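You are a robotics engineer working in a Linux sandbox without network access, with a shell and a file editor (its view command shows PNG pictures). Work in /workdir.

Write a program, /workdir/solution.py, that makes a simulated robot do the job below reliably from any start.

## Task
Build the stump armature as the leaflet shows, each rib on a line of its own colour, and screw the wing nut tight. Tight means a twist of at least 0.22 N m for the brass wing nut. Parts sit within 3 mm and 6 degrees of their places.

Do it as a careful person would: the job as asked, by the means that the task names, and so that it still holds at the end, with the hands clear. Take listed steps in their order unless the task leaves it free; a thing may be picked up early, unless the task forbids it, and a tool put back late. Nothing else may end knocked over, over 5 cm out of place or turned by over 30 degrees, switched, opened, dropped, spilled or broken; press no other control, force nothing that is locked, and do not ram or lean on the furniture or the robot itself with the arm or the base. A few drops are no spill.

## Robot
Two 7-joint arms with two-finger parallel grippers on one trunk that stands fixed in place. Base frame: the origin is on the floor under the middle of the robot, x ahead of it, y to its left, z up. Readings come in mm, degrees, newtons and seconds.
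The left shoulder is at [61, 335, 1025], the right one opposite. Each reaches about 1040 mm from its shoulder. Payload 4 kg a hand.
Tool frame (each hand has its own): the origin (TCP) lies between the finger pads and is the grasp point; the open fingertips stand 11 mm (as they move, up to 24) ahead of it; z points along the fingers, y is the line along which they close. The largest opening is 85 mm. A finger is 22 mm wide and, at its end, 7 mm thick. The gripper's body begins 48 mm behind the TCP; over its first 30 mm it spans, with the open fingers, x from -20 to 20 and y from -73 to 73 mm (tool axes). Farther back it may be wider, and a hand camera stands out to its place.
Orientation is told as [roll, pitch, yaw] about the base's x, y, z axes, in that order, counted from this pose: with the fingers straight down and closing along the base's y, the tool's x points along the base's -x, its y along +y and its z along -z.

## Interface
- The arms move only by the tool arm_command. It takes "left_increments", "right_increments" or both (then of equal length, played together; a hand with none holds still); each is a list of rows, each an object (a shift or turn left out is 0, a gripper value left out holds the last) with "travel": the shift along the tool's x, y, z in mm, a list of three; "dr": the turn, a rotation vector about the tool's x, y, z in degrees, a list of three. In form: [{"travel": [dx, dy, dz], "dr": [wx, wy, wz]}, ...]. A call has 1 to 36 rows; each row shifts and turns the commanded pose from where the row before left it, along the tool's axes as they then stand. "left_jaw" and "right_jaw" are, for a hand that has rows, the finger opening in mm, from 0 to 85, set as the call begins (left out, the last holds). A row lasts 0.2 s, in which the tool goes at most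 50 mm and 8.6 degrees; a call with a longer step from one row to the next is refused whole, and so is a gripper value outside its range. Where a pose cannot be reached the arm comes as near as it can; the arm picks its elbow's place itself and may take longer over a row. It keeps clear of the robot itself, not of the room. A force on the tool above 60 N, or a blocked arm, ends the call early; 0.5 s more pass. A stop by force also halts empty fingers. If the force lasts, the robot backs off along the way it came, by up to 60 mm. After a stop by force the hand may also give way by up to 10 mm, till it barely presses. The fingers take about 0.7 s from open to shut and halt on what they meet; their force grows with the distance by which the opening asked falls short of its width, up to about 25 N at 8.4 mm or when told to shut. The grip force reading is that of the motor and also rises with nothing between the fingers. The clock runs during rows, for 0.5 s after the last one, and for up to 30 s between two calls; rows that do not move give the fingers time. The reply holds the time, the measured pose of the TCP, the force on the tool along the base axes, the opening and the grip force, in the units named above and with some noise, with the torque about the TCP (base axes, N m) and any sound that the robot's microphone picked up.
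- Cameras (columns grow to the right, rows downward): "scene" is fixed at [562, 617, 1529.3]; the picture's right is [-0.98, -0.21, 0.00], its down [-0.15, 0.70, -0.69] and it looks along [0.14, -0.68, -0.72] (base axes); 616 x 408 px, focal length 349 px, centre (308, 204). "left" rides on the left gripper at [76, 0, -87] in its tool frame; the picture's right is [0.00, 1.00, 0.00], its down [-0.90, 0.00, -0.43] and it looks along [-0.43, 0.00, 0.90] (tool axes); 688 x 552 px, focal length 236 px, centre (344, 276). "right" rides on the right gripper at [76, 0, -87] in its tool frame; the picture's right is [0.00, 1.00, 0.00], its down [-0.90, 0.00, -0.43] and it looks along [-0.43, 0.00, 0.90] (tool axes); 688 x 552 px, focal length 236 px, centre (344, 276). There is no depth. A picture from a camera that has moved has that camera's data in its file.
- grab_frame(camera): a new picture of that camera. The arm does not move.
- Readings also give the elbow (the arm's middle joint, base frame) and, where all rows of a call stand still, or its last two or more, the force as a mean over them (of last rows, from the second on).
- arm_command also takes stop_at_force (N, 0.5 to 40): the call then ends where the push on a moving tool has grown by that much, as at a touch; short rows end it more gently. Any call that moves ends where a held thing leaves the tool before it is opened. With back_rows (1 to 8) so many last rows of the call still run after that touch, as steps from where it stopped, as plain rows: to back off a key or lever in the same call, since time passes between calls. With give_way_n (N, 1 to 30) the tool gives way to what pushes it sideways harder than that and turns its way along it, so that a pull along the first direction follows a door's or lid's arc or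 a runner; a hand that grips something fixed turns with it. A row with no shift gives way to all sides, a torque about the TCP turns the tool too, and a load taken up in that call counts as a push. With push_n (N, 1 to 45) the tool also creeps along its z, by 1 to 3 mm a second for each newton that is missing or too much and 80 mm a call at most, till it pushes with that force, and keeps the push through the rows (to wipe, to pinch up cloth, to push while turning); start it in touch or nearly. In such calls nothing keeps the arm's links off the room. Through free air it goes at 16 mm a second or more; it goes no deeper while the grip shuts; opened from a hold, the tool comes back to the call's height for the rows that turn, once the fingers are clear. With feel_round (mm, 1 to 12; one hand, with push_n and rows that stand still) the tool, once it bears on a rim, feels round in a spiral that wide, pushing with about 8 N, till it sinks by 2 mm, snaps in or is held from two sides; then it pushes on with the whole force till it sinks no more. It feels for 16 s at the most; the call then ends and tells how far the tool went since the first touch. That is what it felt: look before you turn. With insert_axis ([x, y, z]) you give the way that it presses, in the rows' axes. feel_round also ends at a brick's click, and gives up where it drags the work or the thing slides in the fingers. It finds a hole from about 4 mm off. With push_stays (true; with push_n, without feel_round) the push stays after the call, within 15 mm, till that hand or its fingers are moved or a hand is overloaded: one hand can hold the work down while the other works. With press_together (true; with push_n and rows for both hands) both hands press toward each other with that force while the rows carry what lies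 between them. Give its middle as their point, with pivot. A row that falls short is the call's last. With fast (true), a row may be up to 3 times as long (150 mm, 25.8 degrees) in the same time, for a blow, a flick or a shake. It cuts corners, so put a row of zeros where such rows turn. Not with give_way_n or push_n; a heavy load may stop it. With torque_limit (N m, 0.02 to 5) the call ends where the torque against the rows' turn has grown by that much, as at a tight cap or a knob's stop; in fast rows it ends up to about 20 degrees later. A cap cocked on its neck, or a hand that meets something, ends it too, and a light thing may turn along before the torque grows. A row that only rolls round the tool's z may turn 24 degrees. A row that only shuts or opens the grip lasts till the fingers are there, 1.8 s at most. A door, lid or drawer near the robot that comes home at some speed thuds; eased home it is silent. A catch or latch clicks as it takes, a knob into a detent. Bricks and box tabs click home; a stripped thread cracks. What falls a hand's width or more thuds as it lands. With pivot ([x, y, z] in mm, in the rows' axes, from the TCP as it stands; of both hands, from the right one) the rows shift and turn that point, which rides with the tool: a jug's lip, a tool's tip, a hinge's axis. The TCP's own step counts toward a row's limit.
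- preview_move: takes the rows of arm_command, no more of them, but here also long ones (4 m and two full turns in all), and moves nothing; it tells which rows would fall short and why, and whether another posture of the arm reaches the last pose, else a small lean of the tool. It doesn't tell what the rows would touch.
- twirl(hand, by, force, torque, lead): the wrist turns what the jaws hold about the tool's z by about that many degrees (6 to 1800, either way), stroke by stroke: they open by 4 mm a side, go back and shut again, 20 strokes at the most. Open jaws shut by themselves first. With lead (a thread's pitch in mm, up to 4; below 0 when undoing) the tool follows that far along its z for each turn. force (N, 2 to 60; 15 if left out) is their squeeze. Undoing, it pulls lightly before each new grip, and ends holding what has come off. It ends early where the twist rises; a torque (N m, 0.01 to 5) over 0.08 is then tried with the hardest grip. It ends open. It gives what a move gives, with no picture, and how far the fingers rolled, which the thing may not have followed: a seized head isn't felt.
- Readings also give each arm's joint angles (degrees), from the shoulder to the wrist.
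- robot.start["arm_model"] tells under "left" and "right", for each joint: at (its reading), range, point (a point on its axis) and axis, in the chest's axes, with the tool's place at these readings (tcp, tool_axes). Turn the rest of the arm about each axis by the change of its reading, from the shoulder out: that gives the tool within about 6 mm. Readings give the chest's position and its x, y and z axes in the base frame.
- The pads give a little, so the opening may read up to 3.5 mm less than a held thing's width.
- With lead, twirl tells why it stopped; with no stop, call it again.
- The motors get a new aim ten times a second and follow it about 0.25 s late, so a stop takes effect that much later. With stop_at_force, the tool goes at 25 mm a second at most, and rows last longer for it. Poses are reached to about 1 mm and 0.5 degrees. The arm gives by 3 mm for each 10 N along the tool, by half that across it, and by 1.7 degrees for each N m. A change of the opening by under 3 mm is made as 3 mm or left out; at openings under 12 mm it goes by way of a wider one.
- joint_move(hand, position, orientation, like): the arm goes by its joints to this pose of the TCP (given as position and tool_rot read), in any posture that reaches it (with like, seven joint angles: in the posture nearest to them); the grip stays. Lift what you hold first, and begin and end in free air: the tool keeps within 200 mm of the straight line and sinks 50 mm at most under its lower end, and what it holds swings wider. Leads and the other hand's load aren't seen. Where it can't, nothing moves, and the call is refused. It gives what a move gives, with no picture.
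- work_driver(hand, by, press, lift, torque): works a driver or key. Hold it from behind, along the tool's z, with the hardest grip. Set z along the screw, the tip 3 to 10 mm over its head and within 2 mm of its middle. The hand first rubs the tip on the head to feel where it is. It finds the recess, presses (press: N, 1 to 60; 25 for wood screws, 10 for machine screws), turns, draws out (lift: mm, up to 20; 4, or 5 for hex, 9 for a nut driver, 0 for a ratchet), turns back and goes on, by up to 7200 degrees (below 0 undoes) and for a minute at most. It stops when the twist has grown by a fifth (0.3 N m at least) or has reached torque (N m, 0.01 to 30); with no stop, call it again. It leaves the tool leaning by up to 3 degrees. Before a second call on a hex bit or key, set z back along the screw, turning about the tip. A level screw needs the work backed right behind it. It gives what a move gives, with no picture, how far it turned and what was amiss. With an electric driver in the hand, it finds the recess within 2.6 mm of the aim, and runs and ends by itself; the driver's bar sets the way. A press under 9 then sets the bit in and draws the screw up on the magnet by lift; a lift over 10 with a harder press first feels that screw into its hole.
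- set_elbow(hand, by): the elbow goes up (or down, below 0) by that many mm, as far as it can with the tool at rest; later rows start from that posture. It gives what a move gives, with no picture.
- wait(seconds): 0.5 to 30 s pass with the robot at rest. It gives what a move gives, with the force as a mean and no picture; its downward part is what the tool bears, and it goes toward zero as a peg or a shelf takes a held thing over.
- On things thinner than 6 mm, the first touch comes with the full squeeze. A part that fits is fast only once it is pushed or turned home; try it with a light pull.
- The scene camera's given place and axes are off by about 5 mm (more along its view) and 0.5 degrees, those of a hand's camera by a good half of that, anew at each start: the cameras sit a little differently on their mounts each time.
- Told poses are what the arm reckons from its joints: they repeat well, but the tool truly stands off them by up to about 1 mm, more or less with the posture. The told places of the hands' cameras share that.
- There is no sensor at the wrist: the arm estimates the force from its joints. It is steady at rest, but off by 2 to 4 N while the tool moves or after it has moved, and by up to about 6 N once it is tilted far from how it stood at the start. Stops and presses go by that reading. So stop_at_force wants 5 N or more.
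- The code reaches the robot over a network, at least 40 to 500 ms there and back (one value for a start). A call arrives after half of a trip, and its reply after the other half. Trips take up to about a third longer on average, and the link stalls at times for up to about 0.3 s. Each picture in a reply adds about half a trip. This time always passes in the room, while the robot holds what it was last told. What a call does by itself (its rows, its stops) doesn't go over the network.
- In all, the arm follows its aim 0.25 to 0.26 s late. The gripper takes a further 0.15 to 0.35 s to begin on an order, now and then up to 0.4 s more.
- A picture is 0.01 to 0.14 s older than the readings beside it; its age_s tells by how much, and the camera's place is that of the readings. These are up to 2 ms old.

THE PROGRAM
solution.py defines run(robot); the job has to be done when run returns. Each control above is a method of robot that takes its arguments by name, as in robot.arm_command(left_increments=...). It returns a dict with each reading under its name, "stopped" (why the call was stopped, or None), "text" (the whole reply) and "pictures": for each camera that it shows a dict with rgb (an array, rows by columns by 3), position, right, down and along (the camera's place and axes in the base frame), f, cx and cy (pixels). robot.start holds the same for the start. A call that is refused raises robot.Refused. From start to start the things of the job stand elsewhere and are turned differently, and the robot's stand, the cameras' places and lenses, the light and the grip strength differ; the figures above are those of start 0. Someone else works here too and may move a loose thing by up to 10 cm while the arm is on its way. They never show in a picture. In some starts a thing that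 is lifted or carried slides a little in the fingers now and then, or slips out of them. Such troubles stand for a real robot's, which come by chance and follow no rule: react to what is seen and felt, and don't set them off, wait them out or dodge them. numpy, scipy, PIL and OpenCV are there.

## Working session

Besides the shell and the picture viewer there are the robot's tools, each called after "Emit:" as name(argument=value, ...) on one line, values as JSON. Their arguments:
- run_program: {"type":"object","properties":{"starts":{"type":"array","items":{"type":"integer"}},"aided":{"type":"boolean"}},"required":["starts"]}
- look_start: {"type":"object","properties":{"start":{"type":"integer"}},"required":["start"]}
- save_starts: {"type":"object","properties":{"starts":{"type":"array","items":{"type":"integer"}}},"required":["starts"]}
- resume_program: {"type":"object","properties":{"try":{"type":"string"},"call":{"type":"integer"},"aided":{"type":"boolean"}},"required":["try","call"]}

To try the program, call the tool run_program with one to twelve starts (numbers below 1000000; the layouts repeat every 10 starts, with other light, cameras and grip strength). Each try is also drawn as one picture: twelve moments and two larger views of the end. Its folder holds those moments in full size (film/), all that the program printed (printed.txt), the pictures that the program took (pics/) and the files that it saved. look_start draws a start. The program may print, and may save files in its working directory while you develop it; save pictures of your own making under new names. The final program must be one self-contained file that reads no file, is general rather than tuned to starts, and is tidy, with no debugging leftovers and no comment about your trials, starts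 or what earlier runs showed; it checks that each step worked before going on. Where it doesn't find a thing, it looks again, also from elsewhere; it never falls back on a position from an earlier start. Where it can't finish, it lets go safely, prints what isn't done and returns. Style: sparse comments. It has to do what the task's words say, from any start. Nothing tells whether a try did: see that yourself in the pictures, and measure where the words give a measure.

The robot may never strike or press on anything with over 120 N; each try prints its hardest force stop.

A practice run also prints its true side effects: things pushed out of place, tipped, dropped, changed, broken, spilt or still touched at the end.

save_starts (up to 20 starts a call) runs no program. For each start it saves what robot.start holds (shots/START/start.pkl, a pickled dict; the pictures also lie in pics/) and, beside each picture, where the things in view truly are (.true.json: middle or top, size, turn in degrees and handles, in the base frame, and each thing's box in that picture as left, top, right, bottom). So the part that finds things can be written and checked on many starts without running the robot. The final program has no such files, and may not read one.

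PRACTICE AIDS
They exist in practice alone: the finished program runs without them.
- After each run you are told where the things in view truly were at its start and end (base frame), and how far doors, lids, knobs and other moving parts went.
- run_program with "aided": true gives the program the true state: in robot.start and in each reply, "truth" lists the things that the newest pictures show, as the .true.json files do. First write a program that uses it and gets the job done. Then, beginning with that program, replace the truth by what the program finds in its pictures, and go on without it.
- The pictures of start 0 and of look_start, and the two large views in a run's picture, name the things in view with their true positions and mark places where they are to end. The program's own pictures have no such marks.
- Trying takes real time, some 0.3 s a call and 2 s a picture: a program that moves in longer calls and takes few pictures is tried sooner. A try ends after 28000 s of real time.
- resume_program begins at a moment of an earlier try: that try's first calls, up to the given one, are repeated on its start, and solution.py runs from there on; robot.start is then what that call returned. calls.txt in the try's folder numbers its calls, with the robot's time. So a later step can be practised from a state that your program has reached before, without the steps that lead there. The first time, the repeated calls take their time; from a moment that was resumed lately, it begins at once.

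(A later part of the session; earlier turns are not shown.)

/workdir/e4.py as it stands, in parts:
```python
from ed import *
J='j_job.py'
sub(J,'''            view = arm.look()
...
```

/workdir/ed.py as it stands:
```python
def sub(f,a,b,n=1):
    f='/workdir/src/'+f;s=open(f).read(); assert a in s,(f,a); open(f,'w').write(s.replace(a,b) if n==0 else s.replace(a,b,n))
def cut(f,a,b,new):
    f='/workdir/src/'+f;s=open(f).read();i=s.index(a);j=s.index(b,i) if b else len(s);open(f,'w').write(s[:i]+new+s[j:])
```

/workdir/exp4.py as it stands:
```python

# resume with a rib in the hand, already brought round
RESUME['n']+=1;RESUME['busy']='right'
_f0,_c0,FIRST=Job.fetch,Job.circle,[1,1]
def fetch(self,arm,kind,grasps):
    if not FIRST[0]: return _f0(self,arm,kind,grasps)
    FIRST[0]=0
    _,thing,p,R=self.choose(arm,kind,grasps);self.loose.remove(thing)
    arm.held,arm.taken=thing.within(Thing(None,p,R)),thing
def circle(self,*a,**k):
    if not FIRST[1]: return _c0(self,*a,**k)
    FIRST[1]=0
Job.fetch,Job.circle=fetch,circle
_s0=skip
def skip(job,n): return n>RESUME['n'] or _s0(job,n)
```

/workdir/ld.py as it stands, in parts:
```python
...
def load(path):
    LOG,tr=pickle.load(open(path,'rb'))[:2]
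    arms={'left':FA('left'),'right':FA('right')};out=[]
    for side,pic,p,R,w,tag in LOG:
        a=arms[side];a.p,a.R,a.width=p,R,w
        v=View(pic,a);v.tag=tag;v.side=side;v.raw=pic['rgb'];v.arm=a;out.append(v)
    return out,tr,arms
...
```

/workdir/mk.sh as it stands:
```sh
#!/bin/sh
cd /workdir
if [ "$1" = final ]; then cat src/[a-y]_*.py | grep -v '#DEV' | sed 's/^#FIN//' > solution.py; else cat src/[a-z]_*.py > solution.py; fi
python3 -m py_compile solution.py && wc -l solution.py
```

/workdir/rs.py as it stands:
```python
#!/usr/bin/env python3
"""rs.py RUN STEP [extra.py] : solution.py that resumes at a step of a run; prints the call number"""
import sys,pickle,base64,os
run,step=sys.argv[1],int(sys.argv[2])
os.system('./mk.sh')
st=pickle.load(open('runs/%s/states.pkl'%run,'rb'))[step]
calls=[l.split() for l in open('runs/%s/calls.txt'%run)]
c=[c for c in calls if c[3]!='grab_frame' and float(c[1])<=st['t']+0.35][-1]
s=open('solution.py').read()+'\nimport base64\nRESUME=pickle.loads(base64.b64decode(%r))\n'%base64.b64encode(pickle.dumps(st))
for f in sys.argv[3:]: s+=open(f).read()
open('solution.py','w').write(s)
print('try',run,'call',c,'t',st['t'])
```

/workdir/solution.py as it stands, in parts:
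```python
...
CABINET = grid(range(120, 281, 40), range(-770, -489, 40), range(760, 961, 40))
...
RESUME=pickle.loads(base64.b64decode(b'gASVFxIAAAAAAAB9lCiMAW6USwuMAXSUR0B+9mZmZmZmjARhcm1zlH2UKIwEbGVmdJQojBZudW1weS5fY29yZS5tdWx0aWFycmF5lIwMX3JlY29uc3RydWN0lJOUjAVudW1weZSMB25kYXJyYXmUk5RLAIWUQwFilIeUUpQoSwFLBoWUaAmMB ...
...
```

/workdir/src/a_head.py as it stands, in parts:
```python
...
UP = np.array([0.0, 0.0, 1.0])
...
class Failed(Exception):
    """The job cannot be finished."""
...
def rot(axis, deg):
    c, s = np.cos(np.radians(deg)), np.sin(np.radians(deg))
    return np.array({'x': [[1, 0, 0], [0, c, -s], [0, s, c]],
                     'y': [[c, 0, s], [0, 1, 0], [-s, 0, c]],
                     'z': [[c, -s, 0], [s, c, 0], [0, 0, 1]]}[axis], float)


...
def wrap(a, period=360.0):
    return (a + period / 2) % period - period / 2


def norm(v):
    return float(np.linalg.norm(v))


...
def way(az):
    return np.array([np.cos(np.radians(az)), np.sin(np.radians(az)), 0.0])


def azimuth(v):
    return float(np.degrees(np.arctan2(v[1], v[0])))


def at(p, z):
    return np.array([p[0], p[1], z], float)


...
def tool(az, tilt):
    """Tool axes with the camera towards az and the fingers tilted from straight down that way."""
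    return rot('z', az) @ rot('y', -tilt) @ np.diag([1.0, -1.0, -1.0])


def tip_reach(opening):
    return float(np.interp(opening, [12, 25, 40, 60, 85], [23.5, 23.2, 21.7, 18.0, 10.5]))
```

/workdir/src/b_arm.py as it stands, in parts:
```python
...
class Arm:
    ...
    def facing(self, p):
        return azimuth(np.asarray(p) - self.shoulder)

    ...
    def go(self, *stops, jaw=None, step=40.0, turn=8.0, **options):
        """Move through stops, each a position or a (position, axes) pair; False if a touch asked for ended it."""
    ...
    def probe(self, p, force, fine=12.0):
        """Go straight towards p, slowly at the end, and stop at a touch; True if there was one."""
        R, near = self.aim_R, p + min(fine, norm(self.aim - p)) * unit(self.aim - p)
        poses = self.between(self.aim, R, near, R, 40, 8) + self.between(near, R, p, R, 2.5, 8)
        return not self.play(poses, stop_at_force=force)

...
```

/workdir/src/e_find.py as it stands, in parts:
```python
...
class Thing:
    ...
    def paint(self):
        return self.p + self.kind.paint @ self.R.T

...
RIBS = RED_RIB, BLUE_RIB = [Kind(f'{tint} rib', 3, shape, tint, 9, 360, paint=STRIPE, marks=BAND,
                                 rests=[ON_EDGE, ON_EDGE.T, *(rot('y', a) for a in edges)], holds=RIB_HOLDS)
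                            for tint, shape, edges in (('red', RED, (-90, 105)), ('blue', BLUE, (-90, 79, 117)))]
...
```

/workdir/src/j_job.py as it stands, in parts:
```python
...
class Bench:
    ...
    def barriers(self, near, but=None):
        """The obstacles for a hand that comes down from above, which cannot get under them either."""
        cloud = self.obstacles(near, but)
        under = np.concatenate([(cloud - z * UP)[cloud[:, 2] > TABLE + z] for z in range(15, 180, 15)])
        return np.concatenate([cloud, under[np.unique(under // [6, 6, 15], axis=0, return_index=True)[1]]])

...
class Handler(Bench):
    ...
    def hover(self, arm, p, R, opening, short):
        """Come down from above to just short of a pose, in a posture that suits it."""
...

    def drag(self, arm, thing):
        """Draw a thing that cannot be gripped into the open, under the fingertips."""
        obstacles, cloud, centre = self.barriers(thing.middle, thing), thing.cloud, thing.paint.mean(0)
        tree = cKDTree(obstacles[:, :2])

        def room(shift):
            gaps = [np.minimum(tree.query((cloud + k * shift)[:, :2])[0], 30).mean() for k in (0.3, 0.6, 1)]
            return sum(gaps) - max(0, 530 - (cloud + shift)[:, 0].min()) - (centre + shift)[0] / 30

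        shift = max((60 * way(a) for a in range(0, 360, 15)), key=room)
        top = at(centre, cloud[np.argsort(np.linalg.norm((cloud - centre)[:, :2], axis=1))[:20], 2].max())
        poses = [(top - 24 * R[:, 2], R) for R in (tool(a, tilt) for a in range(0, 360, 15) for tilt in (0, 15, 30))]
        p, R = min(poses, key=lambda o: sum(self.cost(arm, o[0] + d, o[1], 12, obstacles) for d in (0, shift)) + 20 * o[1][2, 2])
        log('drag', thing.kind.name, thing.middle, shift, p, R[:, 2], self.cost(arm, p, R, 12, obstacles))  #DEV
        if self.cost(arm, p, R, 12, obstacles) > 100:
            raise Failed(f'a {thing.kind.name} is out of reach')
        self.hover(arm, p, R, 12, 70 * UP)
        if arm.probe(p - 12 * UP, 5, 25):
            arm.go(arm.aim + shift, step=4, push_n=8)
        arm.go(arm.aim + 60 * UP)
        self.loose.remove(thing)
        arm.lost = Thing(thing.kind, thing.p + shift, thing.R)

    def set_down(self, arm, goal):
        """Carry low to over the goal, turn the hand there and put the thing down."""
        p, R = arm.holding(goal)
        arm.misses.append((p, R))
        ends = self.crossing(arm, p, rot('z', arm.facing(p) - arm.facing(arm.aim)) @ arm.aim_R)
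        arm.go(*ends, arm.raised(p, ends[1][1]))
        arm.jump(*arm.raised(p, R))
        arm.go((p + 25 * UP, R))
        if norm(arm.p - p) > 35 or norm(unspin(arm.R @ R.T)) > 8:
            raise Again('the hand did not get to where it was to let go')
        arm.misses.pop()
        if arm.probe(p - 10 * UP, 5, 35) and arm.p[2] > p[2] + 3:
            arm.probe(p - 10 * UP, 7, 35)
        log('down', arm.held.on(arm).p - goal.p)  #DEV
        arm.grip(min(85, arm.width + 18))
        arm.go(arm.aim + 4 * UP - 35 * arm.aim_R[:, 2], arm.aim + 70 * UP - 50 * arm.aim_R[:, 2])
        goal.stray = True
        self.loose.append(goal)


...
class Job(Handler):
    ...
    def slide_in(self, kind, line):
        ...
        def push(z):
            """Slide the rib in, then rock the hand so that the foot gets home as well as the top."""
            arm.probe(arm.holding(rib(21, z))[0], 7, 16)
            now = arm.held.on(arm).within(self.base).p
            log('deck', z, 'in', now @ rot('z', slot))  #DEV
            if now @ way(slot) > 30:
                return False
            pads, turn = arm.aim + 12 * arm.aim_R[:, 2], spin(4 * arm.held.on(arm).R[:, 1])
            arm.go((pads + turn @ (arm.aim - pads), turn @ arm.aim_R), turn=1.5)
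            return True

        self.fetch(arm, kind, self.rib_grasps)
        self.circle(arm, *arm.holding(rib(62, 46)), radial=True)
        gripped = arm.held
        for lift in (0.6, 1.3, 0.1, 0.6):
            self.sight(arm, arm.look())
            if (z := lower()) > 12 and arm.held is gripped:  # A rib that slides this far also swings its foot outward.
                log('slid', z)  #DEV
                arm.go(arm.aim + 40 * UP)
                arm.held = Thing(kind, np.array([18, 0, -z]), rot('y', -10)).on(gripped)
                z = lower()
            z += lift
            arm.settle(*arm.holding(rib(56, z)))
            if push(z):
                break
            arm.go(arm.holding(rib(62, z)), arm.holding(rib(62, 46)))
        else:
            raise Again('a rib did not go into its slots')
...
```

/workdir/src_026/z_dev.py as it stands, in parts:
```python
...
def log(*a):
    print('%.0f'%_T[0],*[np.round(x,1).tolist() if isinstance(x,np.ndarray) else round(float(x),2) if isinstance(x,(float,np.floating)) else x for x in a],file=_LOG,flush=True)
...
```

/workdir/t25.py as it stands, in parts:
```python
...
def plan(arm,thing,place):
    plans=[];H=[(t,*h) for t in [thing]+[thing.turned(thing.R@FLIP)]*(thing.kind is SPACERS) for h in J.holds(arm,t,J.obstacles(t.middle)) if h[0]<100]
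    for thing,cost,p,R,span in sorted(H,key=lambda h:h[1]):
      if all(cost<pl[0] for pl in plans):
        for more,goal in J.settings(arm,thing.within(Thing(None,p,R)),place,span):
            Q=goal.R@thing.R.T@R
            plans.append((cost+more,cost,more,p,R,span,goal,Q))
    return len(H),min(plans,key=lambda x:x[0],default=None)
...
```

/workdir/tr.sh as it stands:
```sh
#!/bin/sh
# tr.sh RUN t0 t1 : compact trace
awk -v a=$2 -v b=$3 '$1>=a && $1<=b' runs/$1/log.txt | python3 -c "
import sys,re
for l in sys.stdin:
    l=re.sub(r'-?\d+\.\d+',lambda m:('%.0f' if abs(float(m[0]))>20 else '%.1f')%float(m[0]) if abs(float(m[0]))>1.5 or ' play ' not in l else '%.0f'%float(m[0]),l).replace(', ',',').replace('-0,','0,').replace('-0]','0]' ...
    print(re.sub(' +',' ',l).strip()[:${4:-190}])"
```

Emit:
resume_program(try="026_start75", call=167, aided=true)

```text
start 75: the program ran to its end; ended at 472 s after 37 calls; force stops 0; side effects: none; picture: runs/028_start75/film.png
truly, at the start (base frame, mm): armature base middle [647.0, -116.0, 834.0], turned -90.0 degrees; large slotted disc middle [577.0, 93.0, 752.0], turned -77.0 degrees; spacer tube middle [842.0, 120.0, 750.0], turned -103.0 degrees; small slotted disc middle [625.0, 244.0, 752.0], turned -65.0 degrees; spacer tube middle [732.0, 201.0, 750.0], turned -104.0 degrees; small slotted disc middle [750.0, 72.0, 752.0], turned -59.0 degrees; spacer tube middle [736.0, 317.0, 750.0], turned -84.0 degrees; red root rib middle [734.0, -302.0, 811.0], turned -1.0 degrees; blue branch rib middle [728.0, -440.0, 811.0], turned -1.0 degrees; red root rib middle [733.0, -348.0, 811.0], turned -1.0 degrees; blue branch rib middle [727.0, -486.0, 811.0], turned -1.0 degrees; red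 root rib middle [732.0, -394.0, 811.0], turned -1.0 degrees; blue branch rib middle [726.0, -532.0, 811.0], turned -1.0 degrees; branch stub middle [556.0, -296.0, 762.0], turned -76.0 degrees; branch stub middle [635.0, -316.0, 762.0], turned -79.0 degrees; branch stub middle [535.0, -385.0, 762.0], turned -125.0 degrees
truly, at the end (base frame, mm): armature base middle [647.0, -116.0, 834.0], turned -90.0 degrees; large slotted disc middle [647.0, -116.0, 796.0], turned -150.0 degrees; small slotted disc middle [646.0, -116.0, 884.0], turned -150.0 degrees; small slotted disc middle [646.0, -116.0, 840.0], turned -90.0 degrees; red root rib middle [592.0, -85.0, 829.0], turned 150.0 degrees; blue branch rib middle [728.0, -440.0, 811.0], turned -1.0 degrees; red root rib middle [733.0, -348.0, 811.0], turned -1.0 degrees; blue branch rib middle [727.0, -486.0, 811.0], turned -1.0 degrees; red root rib middle [732.0, -394.0, 811.0], turned -1.0 degrees; blue branch rib middle [726.0, -532.0, 811.0], turned -1.0 degrees; branch stub middle [556.0, -296.0, 762.0], turned -76.0 degrees; branch stub middle [635.0, -316.0, 762.0], turned -79.0 degrees; branch stub middle [535.0, -385.0, 762.0], turned -125.0 degrees; crown ring middle [834.0, 267.0, 754.0], turned -62.0 degrees; brass wing nut middle [624.0, -445.0, 751.0], turned -14.0 degrees; vent pin middle [651.0, 545.0, 779.0], turned -90.0 degrees
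```

```bash
cd /workdir; ./tr.sh 028_start75 0 470 150 | grep -v spot | head -40; python3 rs.py 025_start79 11 exp4.py
```

```text
0 STEP 9
0 sight [646,-116,764] [-1.0,-0.0,0.1] 0.1 1.0
400 r play [561,-68,917] err [0,-1,-1] 0 F [0,-1,0] T 0 w 9.0 [8,51,-34,61,15,80,115]
403 r play [561,-68,862] err [0,0,37] 0 F [0,-1,0] T 0 w 9.0 [8,51,-34,62,16,78,115] {'stop_at_force': 6} STOP 11 F changed by as much as
403 slid 25
404 r play [561,-68,940] err 0 0 F [-1,0,-1] T 0 w 9.0 [8,49,-34,58,15,84,115]
406 r play [557,-65,936] err [0,-1,0] 0 F [1,-1,-1.6] T -0 w 9.0 [11,44,-32,68,20,75,109]
410 r play [557,-66,882] err [0,0,13.8] 0 F [0,-1,0] T 0 w 9.0 [11,46,-31,72,21,69,108] {'stop_at_force': 6} STOP 20 F changed by as much as
411 r play [560,-67,896] err [1,0,-1] 0 F [1.6,0,-1] T 0 w 9.0 [12,46,-31,71,22,69,108]
412 r play [560,-67,896] err [1,0,0] 0 F [0,0,-1] T 0 w 9.0 [12,46,-31,71,22,69,108]
413 r play [560,-67,896] err [1,0,0] 0 F [0,0,-2] T 0 w 9.0 [12,46,-31,71,22,69,108]
416 r play [591,-85,896] err [-7.2,4.1,0] 0 F [-1,-1,-1] T -0 w 9.0 [10,49,-31,66,22,72,112] {'stop_at_force': 7} STOP 8 F changed by as much as
416 deck 2.1 in [30,0.0,1.5]
418 r play [583,-80,896] err [-1,0,-1] 0 F [-2,1,-3.4] T -0 w 9.0 [12,46,-30,71,24,68,109]
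420 r play [582,-80,895] err [1,0,1] 0 F [1,1,-1] T -0 w 22 [12,46,-29,70,24,68,108]
421 r play [582,-80,945] err 0 0 F [0,0,-1] T -0 w 22 [12,44,-30,66,23,75,110]
422 r play [582,-80,1050] err [0,0,1] 0 F [0,0,-1] T 0 w 22 [14,41,-31,51,21,91,113]
429 r jump [593,-136,1050] err [0.5,0.2,0.7] [-0.2,-0.1,0.1] F [2.1,-0.2,-1.0] T -0.1 w 22 [19,19,-1,88,0,48,0]
431 r play [593,-136,985] err 0 0 F [1,0,-1.6] T -0 w 70 [19,22,-1,96,0,37,0]
431 sight [647,-117,764] [0.5,-0.5,-0.1] 0.1 0.8
431 placed red rib [11.1,-0.1,0.0] [-0.1,-0.3,0.1] 0.9 tint 1.0
431 square -0.0 0.3
433 r play [593,-136,1050] err 0 0 F [1,-1,-2.5] T -0 w 70 [19,19,-1,88,0,48,0]
440 r jump [584,-81,1050] err [0.2,0.1,-0.3] [0.1,-0.2,0.1] F [-0.1,-0.3,-0.7] T 0.0 w 70 [20,47,-3,36,-8,104,128]
442 r play [584,-81,920] err 0 0 F [1,-1,0] T -0 w 22 [20,49,-2,56,-8,83,131]
444 r play [584,-81,905] err [1,0,0] 0 F [1,0,-1] T 0 w 22 [20,49,-2,58,-8,81,131]
446 r play [584,-81,875] err 0 0 F 0 T 0 w 22 [19,51,-2,60,-8,77,132] {'stop_at_force': 8}
447 r play [584,-81,875] err 0 0 F 0 T 0 w 9.0 [19,51,-2,60,-8,77,132]
448 r play [584,-80,875] err 0 0 F [1,0,0] T 0 w 9.0 [19,51,-2,60,-8,77,131]
450 r play [595,-87,875] err [-1,1,0] 0 F [-2.7,-1,1] T -0 w 9.0 [19,52,-2,58,-8,78,132] {'stop_at_force': 7}
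450 deck 0.3 in [23,-0.3,-0.1]
452 r play [594,-86,876] err [-2.1,2,0] [0,1,0] F [-3.8,1,-1.8] T -0 w 9.0 [20,50,-2,62,-6,74,131]
454 r play [592,-85,876] err 0 0 F [0,-1,-1.7] T -0 w 22 [20,50,-2,61,-6,74,131]
455 r play [592,-85,926] err [1,-1,0] [-1,0,0] F [1,0,-1.6] T -0 w 22 [20,47,-2,57,-5,81,130]
457 r play [594,-86,1050] err [-1,1,0] 0 F [1,0,0] T 0 w 22 [20,45,-3,38,-4,101,127]
464 r jump [593,-136,1050] err [0.4,0.5,0.3] [-0.2,-0.1,-0.1] F [1.8,-1.6,-1.2] T 0.0 w 22 [20,19,1,88,0,48,0]
466 r play [593,-136,985] err 0 0 F [1.9,-1,-1] T -0 w 70 [20,22,0,96,0,37,0]
466 sight [647,-116,764] [0.5,-0.3,-0.1] -0.1 0.8
466 placed red rib [0.1,-0.1,0.0] [-0.1,-0.1,0.3] 0.9 tint 1.0
466 square 0.1 -0.3
1764 solution.py
try 025_start79 call ['213', '495.4', 's', 'arm_command'] t 495.4
```

```bash
cd /workdir; python3 - <<'E'
from ed import *
J='j_job.py'
sub(J,"np.array([18, 0, -z]), rot('y', -10)","np.array([22, 0, -z]), rot('y', -12)")
sub(J,"if now @ way(slot) > 30:","if now @ way(slot) > 31:")
E
python3 rs.py 025_start79 11 exp4.py; ./lg.sh 025_start79 | awk '$1>490 && $1<770'
```

```text
1764 solution.py
try 025_start79 call ['213', '495.4', 's', 'arm_command'] t 495.4
495 DROP fake rack shift [59, 7, 0]
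495 STEP 11
502 AGAIN the rack is not where it was
523 DROP blue rib 13 [696, -136, 811]
525 AGAIN the blue rib slipped out
572 HUNTED blue rib [800, -222, 745] 89.78 truth [(799, -225, 744)]
579 stand up blue rib [800, -222, 745] 89.78 cost 66.91 [824, -222, 765] [0, -0, -0] [0, -0, 0] to [652, -492, 744] 158.66 90.0
586 close [0, 0, -0] 0.89
595 AGAIN the blue rib slipped out
603 HUNTED blue rib [834, -244, 745] 90.28 truth [(832, -247, 744)]
631 stand up blue rib [834, -244, 745] 90.28 cost 66.56 [858, -229, 764] [0, 0, -0] [0, 0, 0] to [652, -492, 744] 158.66 90.0
637 close [-0, 0, -0] 0.91
661 down [0, 0, 0]
674 stand up blue rib [595, -540, 744] 90.0 cost 5.64 [595, -576, 762] [0, 0, -1] [-0, -0, -0] to [538, -339, 740] -1.0 0.0
687 close [2, 0, -0] 0.87
697 REFUSED [560, -359, 989] [-15, 31, -5, 77, -12, 75, -75] [-42, 56, -18, 72, -47, 96, 130] it found no way there; nothing moved
697 REFUSED [560, -359, 989] [-15, 31, -5, 77, -12, 75, -75] [-50, 60, -35, 72, -36, 89, 123] it found no way there; nothing moved
697 REFUSED [560, -359, 989] [-15, 31, -5, 77, -12, 75, -75] [-33, 55, -0, 72, -57, 104, 136] it found no way there; nothing moved
697 REFUSED [560, -359, 989] [-15, 31, -5, 77, -12, 75, -75] [-56, 65, -51, 72, -25, 84, 114] it found no way there; nothing moved
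720 down [0, 0, 0]
```

Emit:
resume_program(try="025_start79", call=298)

```text
start 79: the program ran to its end; ended at 811 s after 31 calls; force stops 0; side effects: none; picture: runs/029_start79/film.png
truly, at the start (base frame, mm): armature base middle [646.0, -99.0, 834.0], turned -85.0 degrees; large slotted disc middle [623.0, 102.0, 752.0], turned -93.0 degrees; spacer tube middle [731.0, 199.0, 750.0], turned -71.0 degrees; small slotted disc middle [601.0, 272.0, 752.0], turned -108.0 degrees; spacer tube middle [745.0, 247.0, 750.0], turned -76.0 degrees; small slotted disc middle [771.0, 106.0, 752.0], turned -65.0 degrees; spacer tube middle [750.0, 294.0, 750.0], turned -93.0 degrees; red root rib middle [760.0, -298.0, 811.0], turned 1.0 degrees; blue branch rib middle [759.0, -436.0, 811.0], turned 1.0 degrees; red root rib middle [761.0, -344.0, 811.0], turned 1.0 degrees; blue branch rib middle [759.0, -482.0, 811.0], turned 1.0 degrees; red root rib middle [761.0, -390.0, 811.0], turned 1.0 degrees; blue branch rib middle [760.0, -528.0, 811.0], turned 1.0 degrees; branch stub middle [540.0, -263.0, 762.0], turned -86.0 degrees; branch stub middle [639.0, -318.0, 762.0], turned -90.0 degrees; branch stub middle [631.0, -427.0, 762.0], turned -89.0 degrees
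truly, at the end (base frame, mm): armature base middle [646.0, -99.0, 834.0], turned -85.0 degrees; large slotted disc middle [647.0, -100.0, 796.0], turned -145.0 degrees; small slotted disc middle [646.0, -99.0, 884.0], turned 155.0 degrees; small slotted disc middle [647.0, -99.0, 840.0], turned -86.0 degrees; red root rib middle [590.0, -73.0, 829.0], turned 156.0 degrees; blue branch rib middle [642.0, -39.0, 829.0], turned 95.0 degrees; red root rib middle [698.0, -63.0, 829.0], turned 36.0 degrees; blue branch rib middle [759.0, -482.0, 811.0], turned 1.0 degrees; red root rib middle [652.0, -162.0, 829.0], turned -85.0 degrees; blue branch rib middle [760.0, -528.0, 811.0], turned 1.0 degrees; branch stub middle [540.0, -263.0, 762.0], turned -86.0 degrees; branch stub middle [639.0, -318.0, 762.0], turned -90.0 degrees; branch stub middle [631.0, -427.0, 762.0], turned -89.0 degrees; crown ring middle [854.0, 255.0, 754.0], turned -103.0 degrees; brass wing nut middle [565.0, -411.0, 751.0], turned -56.0 degrees; vent pin middle [651.0, 545.0, 779.0], turned -90.0 degrees
```

```bash
cd /workdir; grep -E 'slid|deck|placed|AGAIN' runs/029_start79/log.txt; python3 rs.py 025_start70 8 exp4.py
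```

```text
758 slid 23.92
773 deck 2.24 in [29.2, 0.3, 1.7]
781 placed blue rib [12.3, -0.2, 0.0] [-0.1, -0.2, -0.2] 0.78 tint 0.97
795 deck 0.3 in [22.6, 0.3, 0.1]
804 placed blue rib [0.2, -0.7, 0.0] [0.1, -0.1, 0.0] 0.8 tint 1.0
1764 solution.py
try 025_start70 call ['124', '262.6', 's', 'arm_command'] t 262.6
```

Emit:
resume_program(try="025_start70", call=138)

```text
start 70: the program ran to its end; ended at 338 s after 22 calls; force stops 0; side effects: none; picture: runs/030_start70/film.png
truly, at the start (base frame, mm): armature base middle [673.0, -114.0, 834.0], turned -81.0 degrees; large slotted disc middle [610.0, 103.0, 752.0], turned -88.0 degrees; spacer tube middle [706.0, 210.0, 750.0], turned -76.0 degrees; small slotted disc middle [607.0, 262.0, 752.0], turned -55.0 degrees; spacer tube middle [719.0, 265.0, 750.0], turned -106.0 degrees; small slotted disc middle [780.0, 89.0, 752.0], turned -32.0 degrees; spacer tube middle [667.0, 358.0, 750.0], turned -82.0 degrees; red root rib middle [754.0, -302.0, 811.0], turned -1.0 degrees; blue branch rib middle [749.0, -440.0, 811.0], turned -1.0 degrees; red root rib middle [753.0, -348.0, 811.0], turned -1.0 degrees; blue branch rib middle [749.0, -486.0, 811.0], turned -1.0 degrees; red root rib middle [753.0, -394.0, 811.0], turned -1.0 degrees; blue branch rib middle [748.0, -532.0, 811.0], turned -1.0 degrees; branch stub middle [601.0, -273.0, 762.0], turned -105.0 degrees; branch stub middle [608.0, -363.0, 762.0], turned -89.0 degrees; branch stub middle [608.0, -412.0, 762.0], turned -96.0 degrees
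truly, at the end (base frame, mm): armature base middle [673.0, -114.0, 834.0], turned -81.0 degrees; large slotted disc middle [673.0, -114.0, 796.0], turned -141.0 degrees; small slotted disc middle [673.0, -114.0, 884.0], turned -141.0 degrees; small slotted disc middle [673.0, -114.0, 840.0], turned -81.0 degrees; red root rib middle [613.0, -91.0, 829.0], turned 159.0 degrees; blue branch rib middle [749.0, -440.0, 811.0], turned -1.0 degrees; red root rib middle [753.0, -348.0, 811.0], turned -1.0 degrees; blue branch rib middle [749.0, -486.0, 811.0], turned -1.0 degrees; red root rib middle [753.0, -394.0, 811.0], turned -1.0 degrees; blue branch rib middle [748.0, -532.0, 811.0], turned -1.0 degrees; branch stub middle [601.0, -273.0, 762.0], turned -105.0 degrees; branch stub middle [608.0, -363.0, 762.0], turned -89.0 degrees; branch stub middle [608.0, -412.0, 762.0], turned -96.0 degrees; crown ring middle [835.0, 236.0, 754.0], turned -95.0 degrees; brass wing nut middle [547.0, -370.0, 751.0], turned -17.0 degrees; vent pin middle [651.0, 545.0, 779.0], turned -90.0 degrees
```

```bash
cd /workdir; grep -E 'slid|deck|placed|AGAIN' runs/030_start70/log.txt; python3 rs.py 025_start70 9 exp4.py
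```

```text
302 slid 20.93
316 deck 0.56 in [26.1, -0.2, 0.1]
331 placed red rib [0.4, -0.2, 0.0] [-0.3, 0.4, 0.1] 0.88 tint 1.0
1764 solution.py
try 025_start70 call ['206', '436.9', 's', 'arm_command'] t 436.9
```

Emit:
resume_program(try="025_start70", call=214)

```text
start 70: the program ran to its end; ended at 515 s after 36 calls; force stops 0; side effects: none; picture: runs/031_start70/film.png
truly, at the start (base frame, mm): armature base middle [673.0, -114.0, 834.0], turned -81.0 degrees; large slotted disc middle [610.0, 103.0, 752.0], turned -88.0 degrees; spacer tube middle [706.0, 210.0, 750.0], turned -76.0 degrees; small slotted disc middle [607.0, 262.0, 752.0], turned -55.0 degrees; spacer tube middle [719.0, 265.0, 750.0], turned -106.0 degrees; small slotted disc middle [780.0, 89.0, 752.0], turned -32.0 degrees; spacer tube middle [667.0, 358.0, 750.0], turned -82.0 degrees; red root rib middle [754.0, -302.0, 811.0], turned -1.0 degrees; blue branch rib middle [749.0, -440.0, 811.0], turned -1.0 degrees; red root rib middle [753.0, -348.0, 811.0], turned -1.0 degrees; blue branch rib middle [749.0, -486.0, 811.0], turned -1.0 degrees; red root rib middle [753.0, -394.0, 811.0], turned -1.0 degrees; blue branch rib middle [748.0, -532.0, 811.0], turned -1.0 degrees; branch stub middle [601.0, -273.0, 762.0], turned -105.0 degrees; branch stub middle [608.0, -363.0, 762.0], turned -89.0 degrees; branch stub middle [608.0, -412.0, 762.0], turned -96.0 degrees
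truly, at the end (base frame, mm): armature base middle [673.0, -114.0, 834.0], turned -81.0 degrees; large slotted disc middle [673.0, -114.0, 796.0], turned -141.0 degrees; small slotted disc middle [673.0, -114.0, 884.0], turned -141.0 degrees; small slotted disc middle [673.0, -114.0, 840.0], turned -81.0 degrees; red root rib middle [614.0, -91.0, 829.0], turned 159.0 degrees; blue branch rib middle [749.0, -440.0, 811.0], turned -1.0 degrees; red root rib middle [721.0, -74.0, 829.0], turned 39.0 degrees; blue branch rib middle [749.0, -486.0, 811.0], turned -1.0 degrees; red root rib middle [753.0, -394.0, 811.0], turned -1.0 degrees; blue branch rib middle [748.0, -532.0, 811.0], turned -1.0 degrees; branch stub middle [601.0, -273.0, 762.0], turned -105.0 degrees; branch stub middle [608.0, -363.0, 762.0], turned -89.0 degrees; branch stub middle [608.0, -412.0, 762.0], turned -96.0 degrees; crown ring middle [835.0, 236.0, 754.0], turned -95.0 degrees; brass wing nut middle [547.0, -370.0, 751.0], turned -17.0 degrees; vent pin middle [651.0, 545.0, 779.0], turned -90.0 degrees
```

```bash
cd /workdir; grep -E 'slid|deck|placed|AGAIN' runs/031_start70/log.txt
```

```text
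469 deck 0.66 in [34.2, 0.1, 1.5]
484 deck 1.17 in [23.9, -0.2, 0.7]
490 placed red rib [1.7, 0.3, 0.0] [0.5, -0.4, 1.1] 0.81 tint 0.97
501 deck 0.3 in [23.3, 0.3, 0.0]
508 placed red rib [0.1, -0.3, 0.0] [-0.2, -0.3, -0.4] 0.98 tint 0.96
```

```bash
cd /workdir; grep -E 'DROP|HUNTED|drag|AGAIN|STEP|stand up' runs/026_start77/log.txt | tail -28 | sed 's/\.[0-9]*\([],)]\)/\1/g' | cut -c1-170; python3 - <<'E'
import pickle,numpy as np
st=pickle.load(open('runs/026_start77/states.pkl','rb'));s=st[max(st)]
print(s['base'][1],[(t[0],t[1].round()) for t in s['slots']],[(t[0],t[1].round()) for t in s['loose']])
E
sed -n 1,40p t25.py
```

```text
348 AGAIN the red rib slipped out
394 HUNTED red rib [808, -284, 744] 89.87 truth [(809, -282, 744)]
445 STEP 9
461 DROP red rib 5 [681, -259, 810]
462 AGAIN the red rib slipped out
506 HUNTED red rib [756, -252, 759] 101.48 truth [(756, -250, 760)]
514 stand up red rib [756, -252, 759] 101.48 cost 72.93 [749, -227, 769] [0, -0, -1] [0, 0, 0] to [632, -449, 744] 161.83 90.0
567 stand up red rib [575, -500, 744] 90.0 cost 5.77 [583, -526, 762] [0, 0, -1] [-0, -0, -0] to [576, -283, 740] 5.25 0.0
664 STEP 10
664 drag red rib [808, -284, 744] [30, 52, 0] [814, -289, 771] [0, 0, -1] 6.92
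691 HUNTED red rib [841, -235, 743] 90.22 truth [(841, -233, 744)]
691 drag red rib [841, -235, 743] [0, 60, 0] [841, -244, 768] [0, 0, -0] 0.14
743 HUNTED red rib [848, -178, 744] 89.87 truth [(849, -176, 744)]
743 drag red rib [848, -178, 744] [-15, -58, 0] [848, -188, 769] [0, 0, -0] 0.07
795 HUNTED red rib [846, -230, 743] 89.85 truth [(847, -228, 744)]
795 drag red rib [846, -230, 743] [-15, -58, 0] [851, -237, 771] [0, 0, -1] 2.44
848 HUNTED red rib [838, -286, 744] 90.06 truth [(839, -284, 744)]
848 drag red rib [838, -286, 744] [-15, 58, 0] [843, -293, 771] [0, 0, -1] 0.25
904 HUNTED red rib [827, -230, 743] 90.06 truth [(828, -229, 744)]
904 drag red rib [827, -230, 743] [15, -58, 0] [832, -238, 771] [0, 0, -1] 0.03
955 HUNTED red rib [847, -287, 743] 89.96 truth [(848, -285, 744)]
955 drag red rib [847, -287, 743] [-15, 58, 0] [852, -294, 771] [0, 0, -1] 1.48
1012 HUNTED red rib [837, -230, 743] 89.94 truth [(838, -228, 744)]
1012 drag red rib [837, -230, 743] [-0, -60, 0] [841, -237, 771] [0, 0, -1] 0.62
1065 HUNTED red rib [842, -286, 743] 89.8 truth [(843, -285, 744)]
1065 drag red rib [842, -286, 743] [-15, 58, 0] [846, -294, 771] [0, 0, -1] 0.56
1120 HUNTED red rib [832, -227, 743] 89.85 truth [(833, -225, 744)]
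1120 drag red rib [832, -227, 743] [-0, -60, 0] [836, -234, 771] [0, 0, -1] 0.19
[661.15470183 -99.70312253 763.86637991] [('red rib', array([ 708., -349.,  746.])), ('red rib', array([ 709., -303.,  746.])), ('red rib', array([ 702., -394.,  746.])), ('blue rib', array([ 699., -440.,  746.])), ('blue rib', array([ 696., -485.,  746.])), ('blue rib', array([ 692., -531.,  746.]))] [('cap', array([823., 231., 740.])), ('wing nut', array([ 563., -342.,  740.])), ('stub', array([ 565., -385.,  740.])), ('stub', array([ 692., -240.,  740.])), ('stub', array([ 519., -270.,  740.])), ('blue rib', array([ 699., -440.,  746.])), ('blue rib', array([ 696., -485.,  746.])), ('blue rib', array([ 692., -531.,  746.])), ('red rib', array([ 816., -208.,  743.]))]
from ld import *
import time,sys
class RB:
    class Refused(Exception): pass
    start=pickle.load(open(sorted(glob.glob('shots/*/start.pkl'))[0],'rb'))
K={k.name:k for k in [*globals().values()] if isinstance(k,Kind)}
up=lambda t:Thing(K[t[0]],t[1],t[2])
S=pickle.load(open('runs/019_start33/states.pkl','rb'))
rng=np.random.default_rng(int(sys.argv[1]))
J=Job(RB)
def plan(arm,thing,place):
    plans=[];H=[(t,*h) for t in [thing]+[thing.turned(thing.R@FLIP)]*(thing.kind is SPACERS) for h in J.holds(arm,t,J.obstacles(t.middle)) if h[0]<100]
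    for thing,cost,p,R,span in sorted(H,key=lambda h:h[1]):
      if all(cost<pl[0] for pl in plans):
        for more,goal in J.settings(arm,thing.within(Thing(None,p,R)),place,span):
            Q=goal.R@thing.R.T@R
            plans.append((cost+more,cost,more,p,R,span,goal,Q))
    return len(H),min(plans,key=lambda x:x[0],default=None)
def case(kind,n):
    st=S[n];J.base=up(st['base']);J.slots=[up(t) for t in st['slots']];J.built=[up(t) for t in st['built']];J.loose=[up(t) for t in st['loose']]
    J.loose.remove(next(t for t in J.loose if t.kind is kind))
def report(arm,t,note=''):
    kind=t.kind
    t0=time.time();nh,pl=plan(arm,t,np.array([595,(-500 if kind in RIBS else -560) if arm is J.right else 400,740.]))
    print(kind.name,note,np.round(t.middle),'az',round(azimuth(t.R[:,2])),'holds',nh,pl and ('cost %.0f=%.0f+%.0f span %d z %.2f -> lean %d zQ %.2f camz %.1f %.1f'%(*pl[:3],pl[5],pl[4][2,2],pl[6].lean,pl[7][2,2],pl[4][2,0],pl[7][2,0])),'%.1fs'%(time.time()-t0))
def rest(kind,R,area):
    while True:
        Q=rot('z',rng.uniform(0,360))@R
        c=np.array([rng.uniform(*area[:2]),rng.uniform(*area[2:]),0])
        t=Thing(kind,at(c-Q@kind.shape.middle,TABLE-(kind.shape.points@Q.T)[:,2].min()),Q)
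        d=cKDTree(J.obstacles(t.middle)).query(t.cloud)[0].min()
        if d>4 and norm(at(t.middle-J.base.p,0))>115: return t
if __name__=='__main__':
  case(STUBS,17)
  for i in range(3): report(J.right,rest(STUBS,FLIP,(560,640,-420,-280)),'inv')
  for i in range(3): report(J.right,rest(STUBS,ON_EDGE,(520,720,-480,-230)))
  for kind,n in ((RED_RIB,9),(BLUE_RIB,12)):
    case(kind,n)
    for i in range(4): report(J.right,rest(kind,kind.rests[i%2],(560,760,-400,-200)),'flat')
    for a in (20,35,50,130,145,160): report(J.right,rest(kind,ON_EDGE@rot('z',a-0)if a<90 else ON_EDGE.T@rot('z',180-a),(560,760,-400,-200)),'roll%d'%a)
```

View /workdir/runs/026_start77/film.png

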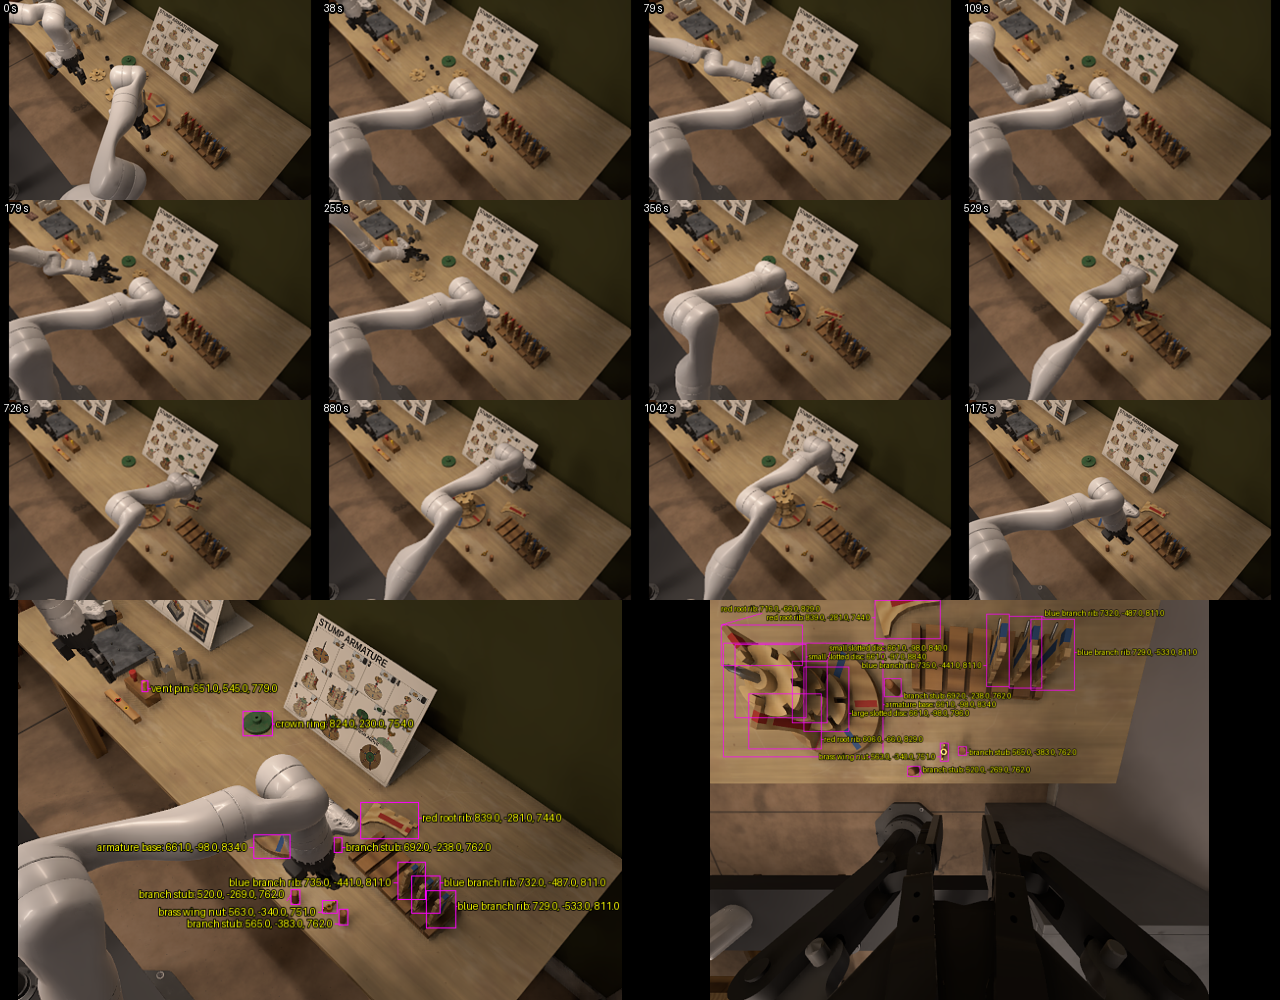

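```bash
cd /workdir; python3 - <<'E'
from ed import *
J='j_job.py'
cut(J,"    def drag(self, arm, thing):","    def set_down(",'''    def drag(self, arm, thing):
        """Draw a thing that cannot be gripped into the open, under the fingertips; a flat rib is turned lengthwise."""
        obstacles, cloud, centre = self.barriers(thing.middle, thing), thing.cloud, thing.paint.mean(0)
        top = at(centre, cloud[np.argsort(np.linalg.norm((cloud - centre)[:, :2], axis=1))[:20], 2].max())
        tree, length = cKDTree(obstacles[:, :2]), azimuth(thing.R[:, 2])
        turn, opening, sides = 0, 12, range(0, 360, 15)
        if thing.kind in RIBS and abs(thing.R[2, 1]) > 0.99 and norm(at(centre - arm.shoulder, 0)) > 700:
            turn, opening = np.clip(wrap(arm.facing(centre) - length, 180), -50, 50), 66
            sides = length - 90, length + 90

        def moved(what, shift, k=1.0):
            Q = rot('z', k * turn)
            return Thing(what.kind, top + k * shift + Q @ (what.p - top), Q @ what.R)

        def room(shift):
            clouds = [moved(thing, shift, k).cloud for k in (0.3, 0.6, 1)]
            gaps = [np.minimum(tree.query(c[:, :2])[0], 30).mean() for c in clouds]
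            return sum(gaps) - max(0, 530 - clouds[-1][:, 0].min()) - (centre + shift)[0] / 30

        def cost(hand):
            return sum(self.cost(arm, h.p, h.R, opening, obstacles) for h in (hand, moved(hand, shift)))

        shift = max((60 * way(a) for a in range(0, 360, 15)), key=room)
        turns = (tool(a, tilt) for a in sides for tilt in range(0, 46, 15))
        hand = min((Thing(None, top - tip_reach(opening) * R[:, 2], R) for R in turns),
                   key=lambda hand: cost(hand) + 20 * hand.R[2, 2])
        log('drag', thing.kind.name, thing.middle, shift, turn, hand.p, hand.R[:, 2], cost(hand))  #DEV
        if self.cost(arm, hand.p, hand.R, opening, obstacles) > 100:
            raise Failed(f'a {thing.kind.name} is out of reach')
        self.hover(arm, hand.p, hand.R, opening, 70 * UP)
        if arm.probe(hand.p - 12 * UP, 5, 25):
            end = moved(Thing(None, arm.aim, arm.aim_R), shift)
            arm.go((end.p, end.R), step=4, push_n=8)
        arm.go(arm.aim + 60 * UP)
        self.loose.remove(thing)
        arm.lost = moved(thing, shift)

''')
E
cat > exp5.py <<'E'

RESUME['n']+=1;RESUME['busy']='right'
_s0=skip
def skip(job,n): return n>RESUME['n'] or _s0(job,n)
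E
python3 rs.py 026_start77 10 exp5.py
```

```text
1778 solution.py
try 026_start77 call ['267', '664.0', 's', 'arm_command'] t 664.0
```

Emit:
resume_program(try="026_start77", call=267)

```text
start 77: the program ran to its end; ended at 868 s after 76 calls; force stops 0; side effects: none; picture: runs/032_start77/film.png
truly, at the start (base frame, mm): armature base middle [661.0, -98.0, 834.0], turned -90.0 degrees; large slotted disc middle [618.0, 97.0, 752.0], turned -92.0 degrees; spacer tube middle [717.0, 202.0, 750.0], turned -108.0 degrees; small slotted disc middle [628.0, 275.0, 752.0], turned -71.0 degrees; spacer tube middle [723.0, 263.0, 750.0], turned -87.0 degrees; small slotted disc middle [804.0, 101.0, 752.0], turned -63.0 degrees; spacer tube middle [745.0, 336.0, 750.0], turned -103.0 degrees; red root rib middle [748.0, -303.0, 811.0], turned -4.0 degrees; blue branch rib middle [735.0, -440.0, 811.0], turned -4.0 degrees; red root rib middle [744.0, -349.0, 811.0], turned -4.0 degrees; blue branch rib middle [732.0, -486.0, 811.0], turned -4.0 degrees; red root rib middle [741.0, -395.0, 811.0], turned -4.0 degrees; blue branch rib middle [728.0, -532.0, 811.0], turned -4.0 degrees; branch stub middle [520.0, -269.0, 762.0], turned -118.0 degrees; branch stub middle [692.0, -238.0, 762.0], turned -92.0 degrees; branch stub middle [565.0, -383.0, 762.0], turned -91.0 degrees
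truly, at the end (base frame, mm): armature base middle [661.0, -98.0, 834.0], turned -90.0 degrees; large slotted disc middle [661.0, -98.0, 796.0], turned -150.0 degrees; small slotted disc middle [661.0, -98.0, 884.0], turned -150.0 degrees; small slotted disc middle [661.0, -98.0, 840.0], turned -90.0 degrees; red root rib middle [661.0, -161.0, 829.0], turned -90.0 degrees; blue branch rib middle [735.0, -441.0, 811.0], turned -4.0 degrees; red root rib middle [606.0, -66.0, 829.0], turned 150.0 degrees; blue branch rib middle [732.0, -487.0, 811.0], turned -4.0 degrees; red root rib middle [716.0, -66.0, 829.0], turned 30.0 degrees; blue branch rib middle [729.0, -533.0, 811.0], turned -4.0 degrees; branch stub middle [520.0, -269.0, 762.0], turned -118.0 degrees; branch stub middle [692.0, -238.0, 762.0], turned -92.0 degrees; branch stub middle [565.0, -383.0, 762.0], turned -91.0 degrees; crown ring middle [824.0, 230.0, 754.0], turned -88.0 degrees; brass wing nut middle [563.0, -340.0, 751.0], turned -10.0 degrees; vent pin middle [651.0, 545.0, 779.0], turned -90.0 degrees
```

```bash
cd /workdir; grep -E 'slid|deck|placed|AGAIN|drag|stand up|pinned|Error|push_n' runs/032_start77/log.txt | sed 's/\.[0-9]*\([],)]\)/\1/g' | cut -c1-190
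```

```text
0 drag red rib [808, -284, 744] [15, 58, 0] 50.0 [816, -290, 764] [0, 0, -1] 1000.4
680    r play [835, -236, 768] err [-3, -14, -0] [-0, -0, -12] F [-0, -4, 4] T 0.24 w 66.9 [0, 86, -9, 1, -4, 85, 62] {'push_n': 8}  
692 pinned red rib [820, -261, 743] 90.62 1.36
692 pinned red rib [820, -261, 743] 90.39 1.37
692 pinned red rib [820, -261, 743] 90.64 1.37
692 pinned red rib [820, -261, 743] 90.58 1.36
716 stand up red rib [820, -261, 743] 90.39 cost 70.87 [848, -266, 762] [0, -0, -0] [0, -0, 0] to [635, -494, 744] 157.91 90.0
763 stand up red rib [575, -540, 744] 90.0 cost 5.76 [581, -566, 762] [0, 0, -1] [-0, -0, -0] to [576, -283, 740] 5.25 0.0
848 deck 0.37 in [21, 0, 0]
862 placed red rib [-0, -0, 0] [-0, 0, -0] 0.75 tint 1.0
```

```bash
cd /workdir; python3 - <<'E'
from ed import *
J='j_job.py'
cut(J,"        def cost(hand):\n            return sum(self.cost(arm, h.p","        if self.cost(arm, hand.p, hand.R, opening, obstacles) > 100:",'''        def cost(hand):
            return self.cost(arm, hand.p, hand.R, opening, obstacles) + 10 * hand.R[2, 2]

        shifts = sorted(((room(60 * way(a)), 60 * way(a)) for a in range(0, 360, 15)), key=lambda s: -s[0])[:8]
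        turns = (tool(a, tilt) for a in sides for tilt in range(0, 46, 15))
        hands = sorted((Thing(None, top - tip_reach(opening) * R[:, 2], R) for R in turns), key=cost)[:8]
        _, hand, shift = min(((cost(hand) + cost(moved(hand, shift)) - 3 * gain, hand, shift)
                              for hand, (gain, shift) in product(hands, shifts)), key=lambda plan: plan[0])
        log('drag', thing.kind.name, thing.middle, shift, turn, hand.p, hand.R[:, 2], cost(hand), cost(moved(hand, shift)))  #DEV
''')
sub(J,"        if self.cost(arm, hand.p, hand.R, opening, obstacles) > 100:","        if cost(hand) > 90:")
E
./mk.sh; cat exp3.py >> solution.py
```

```text
1779 solution.py
```

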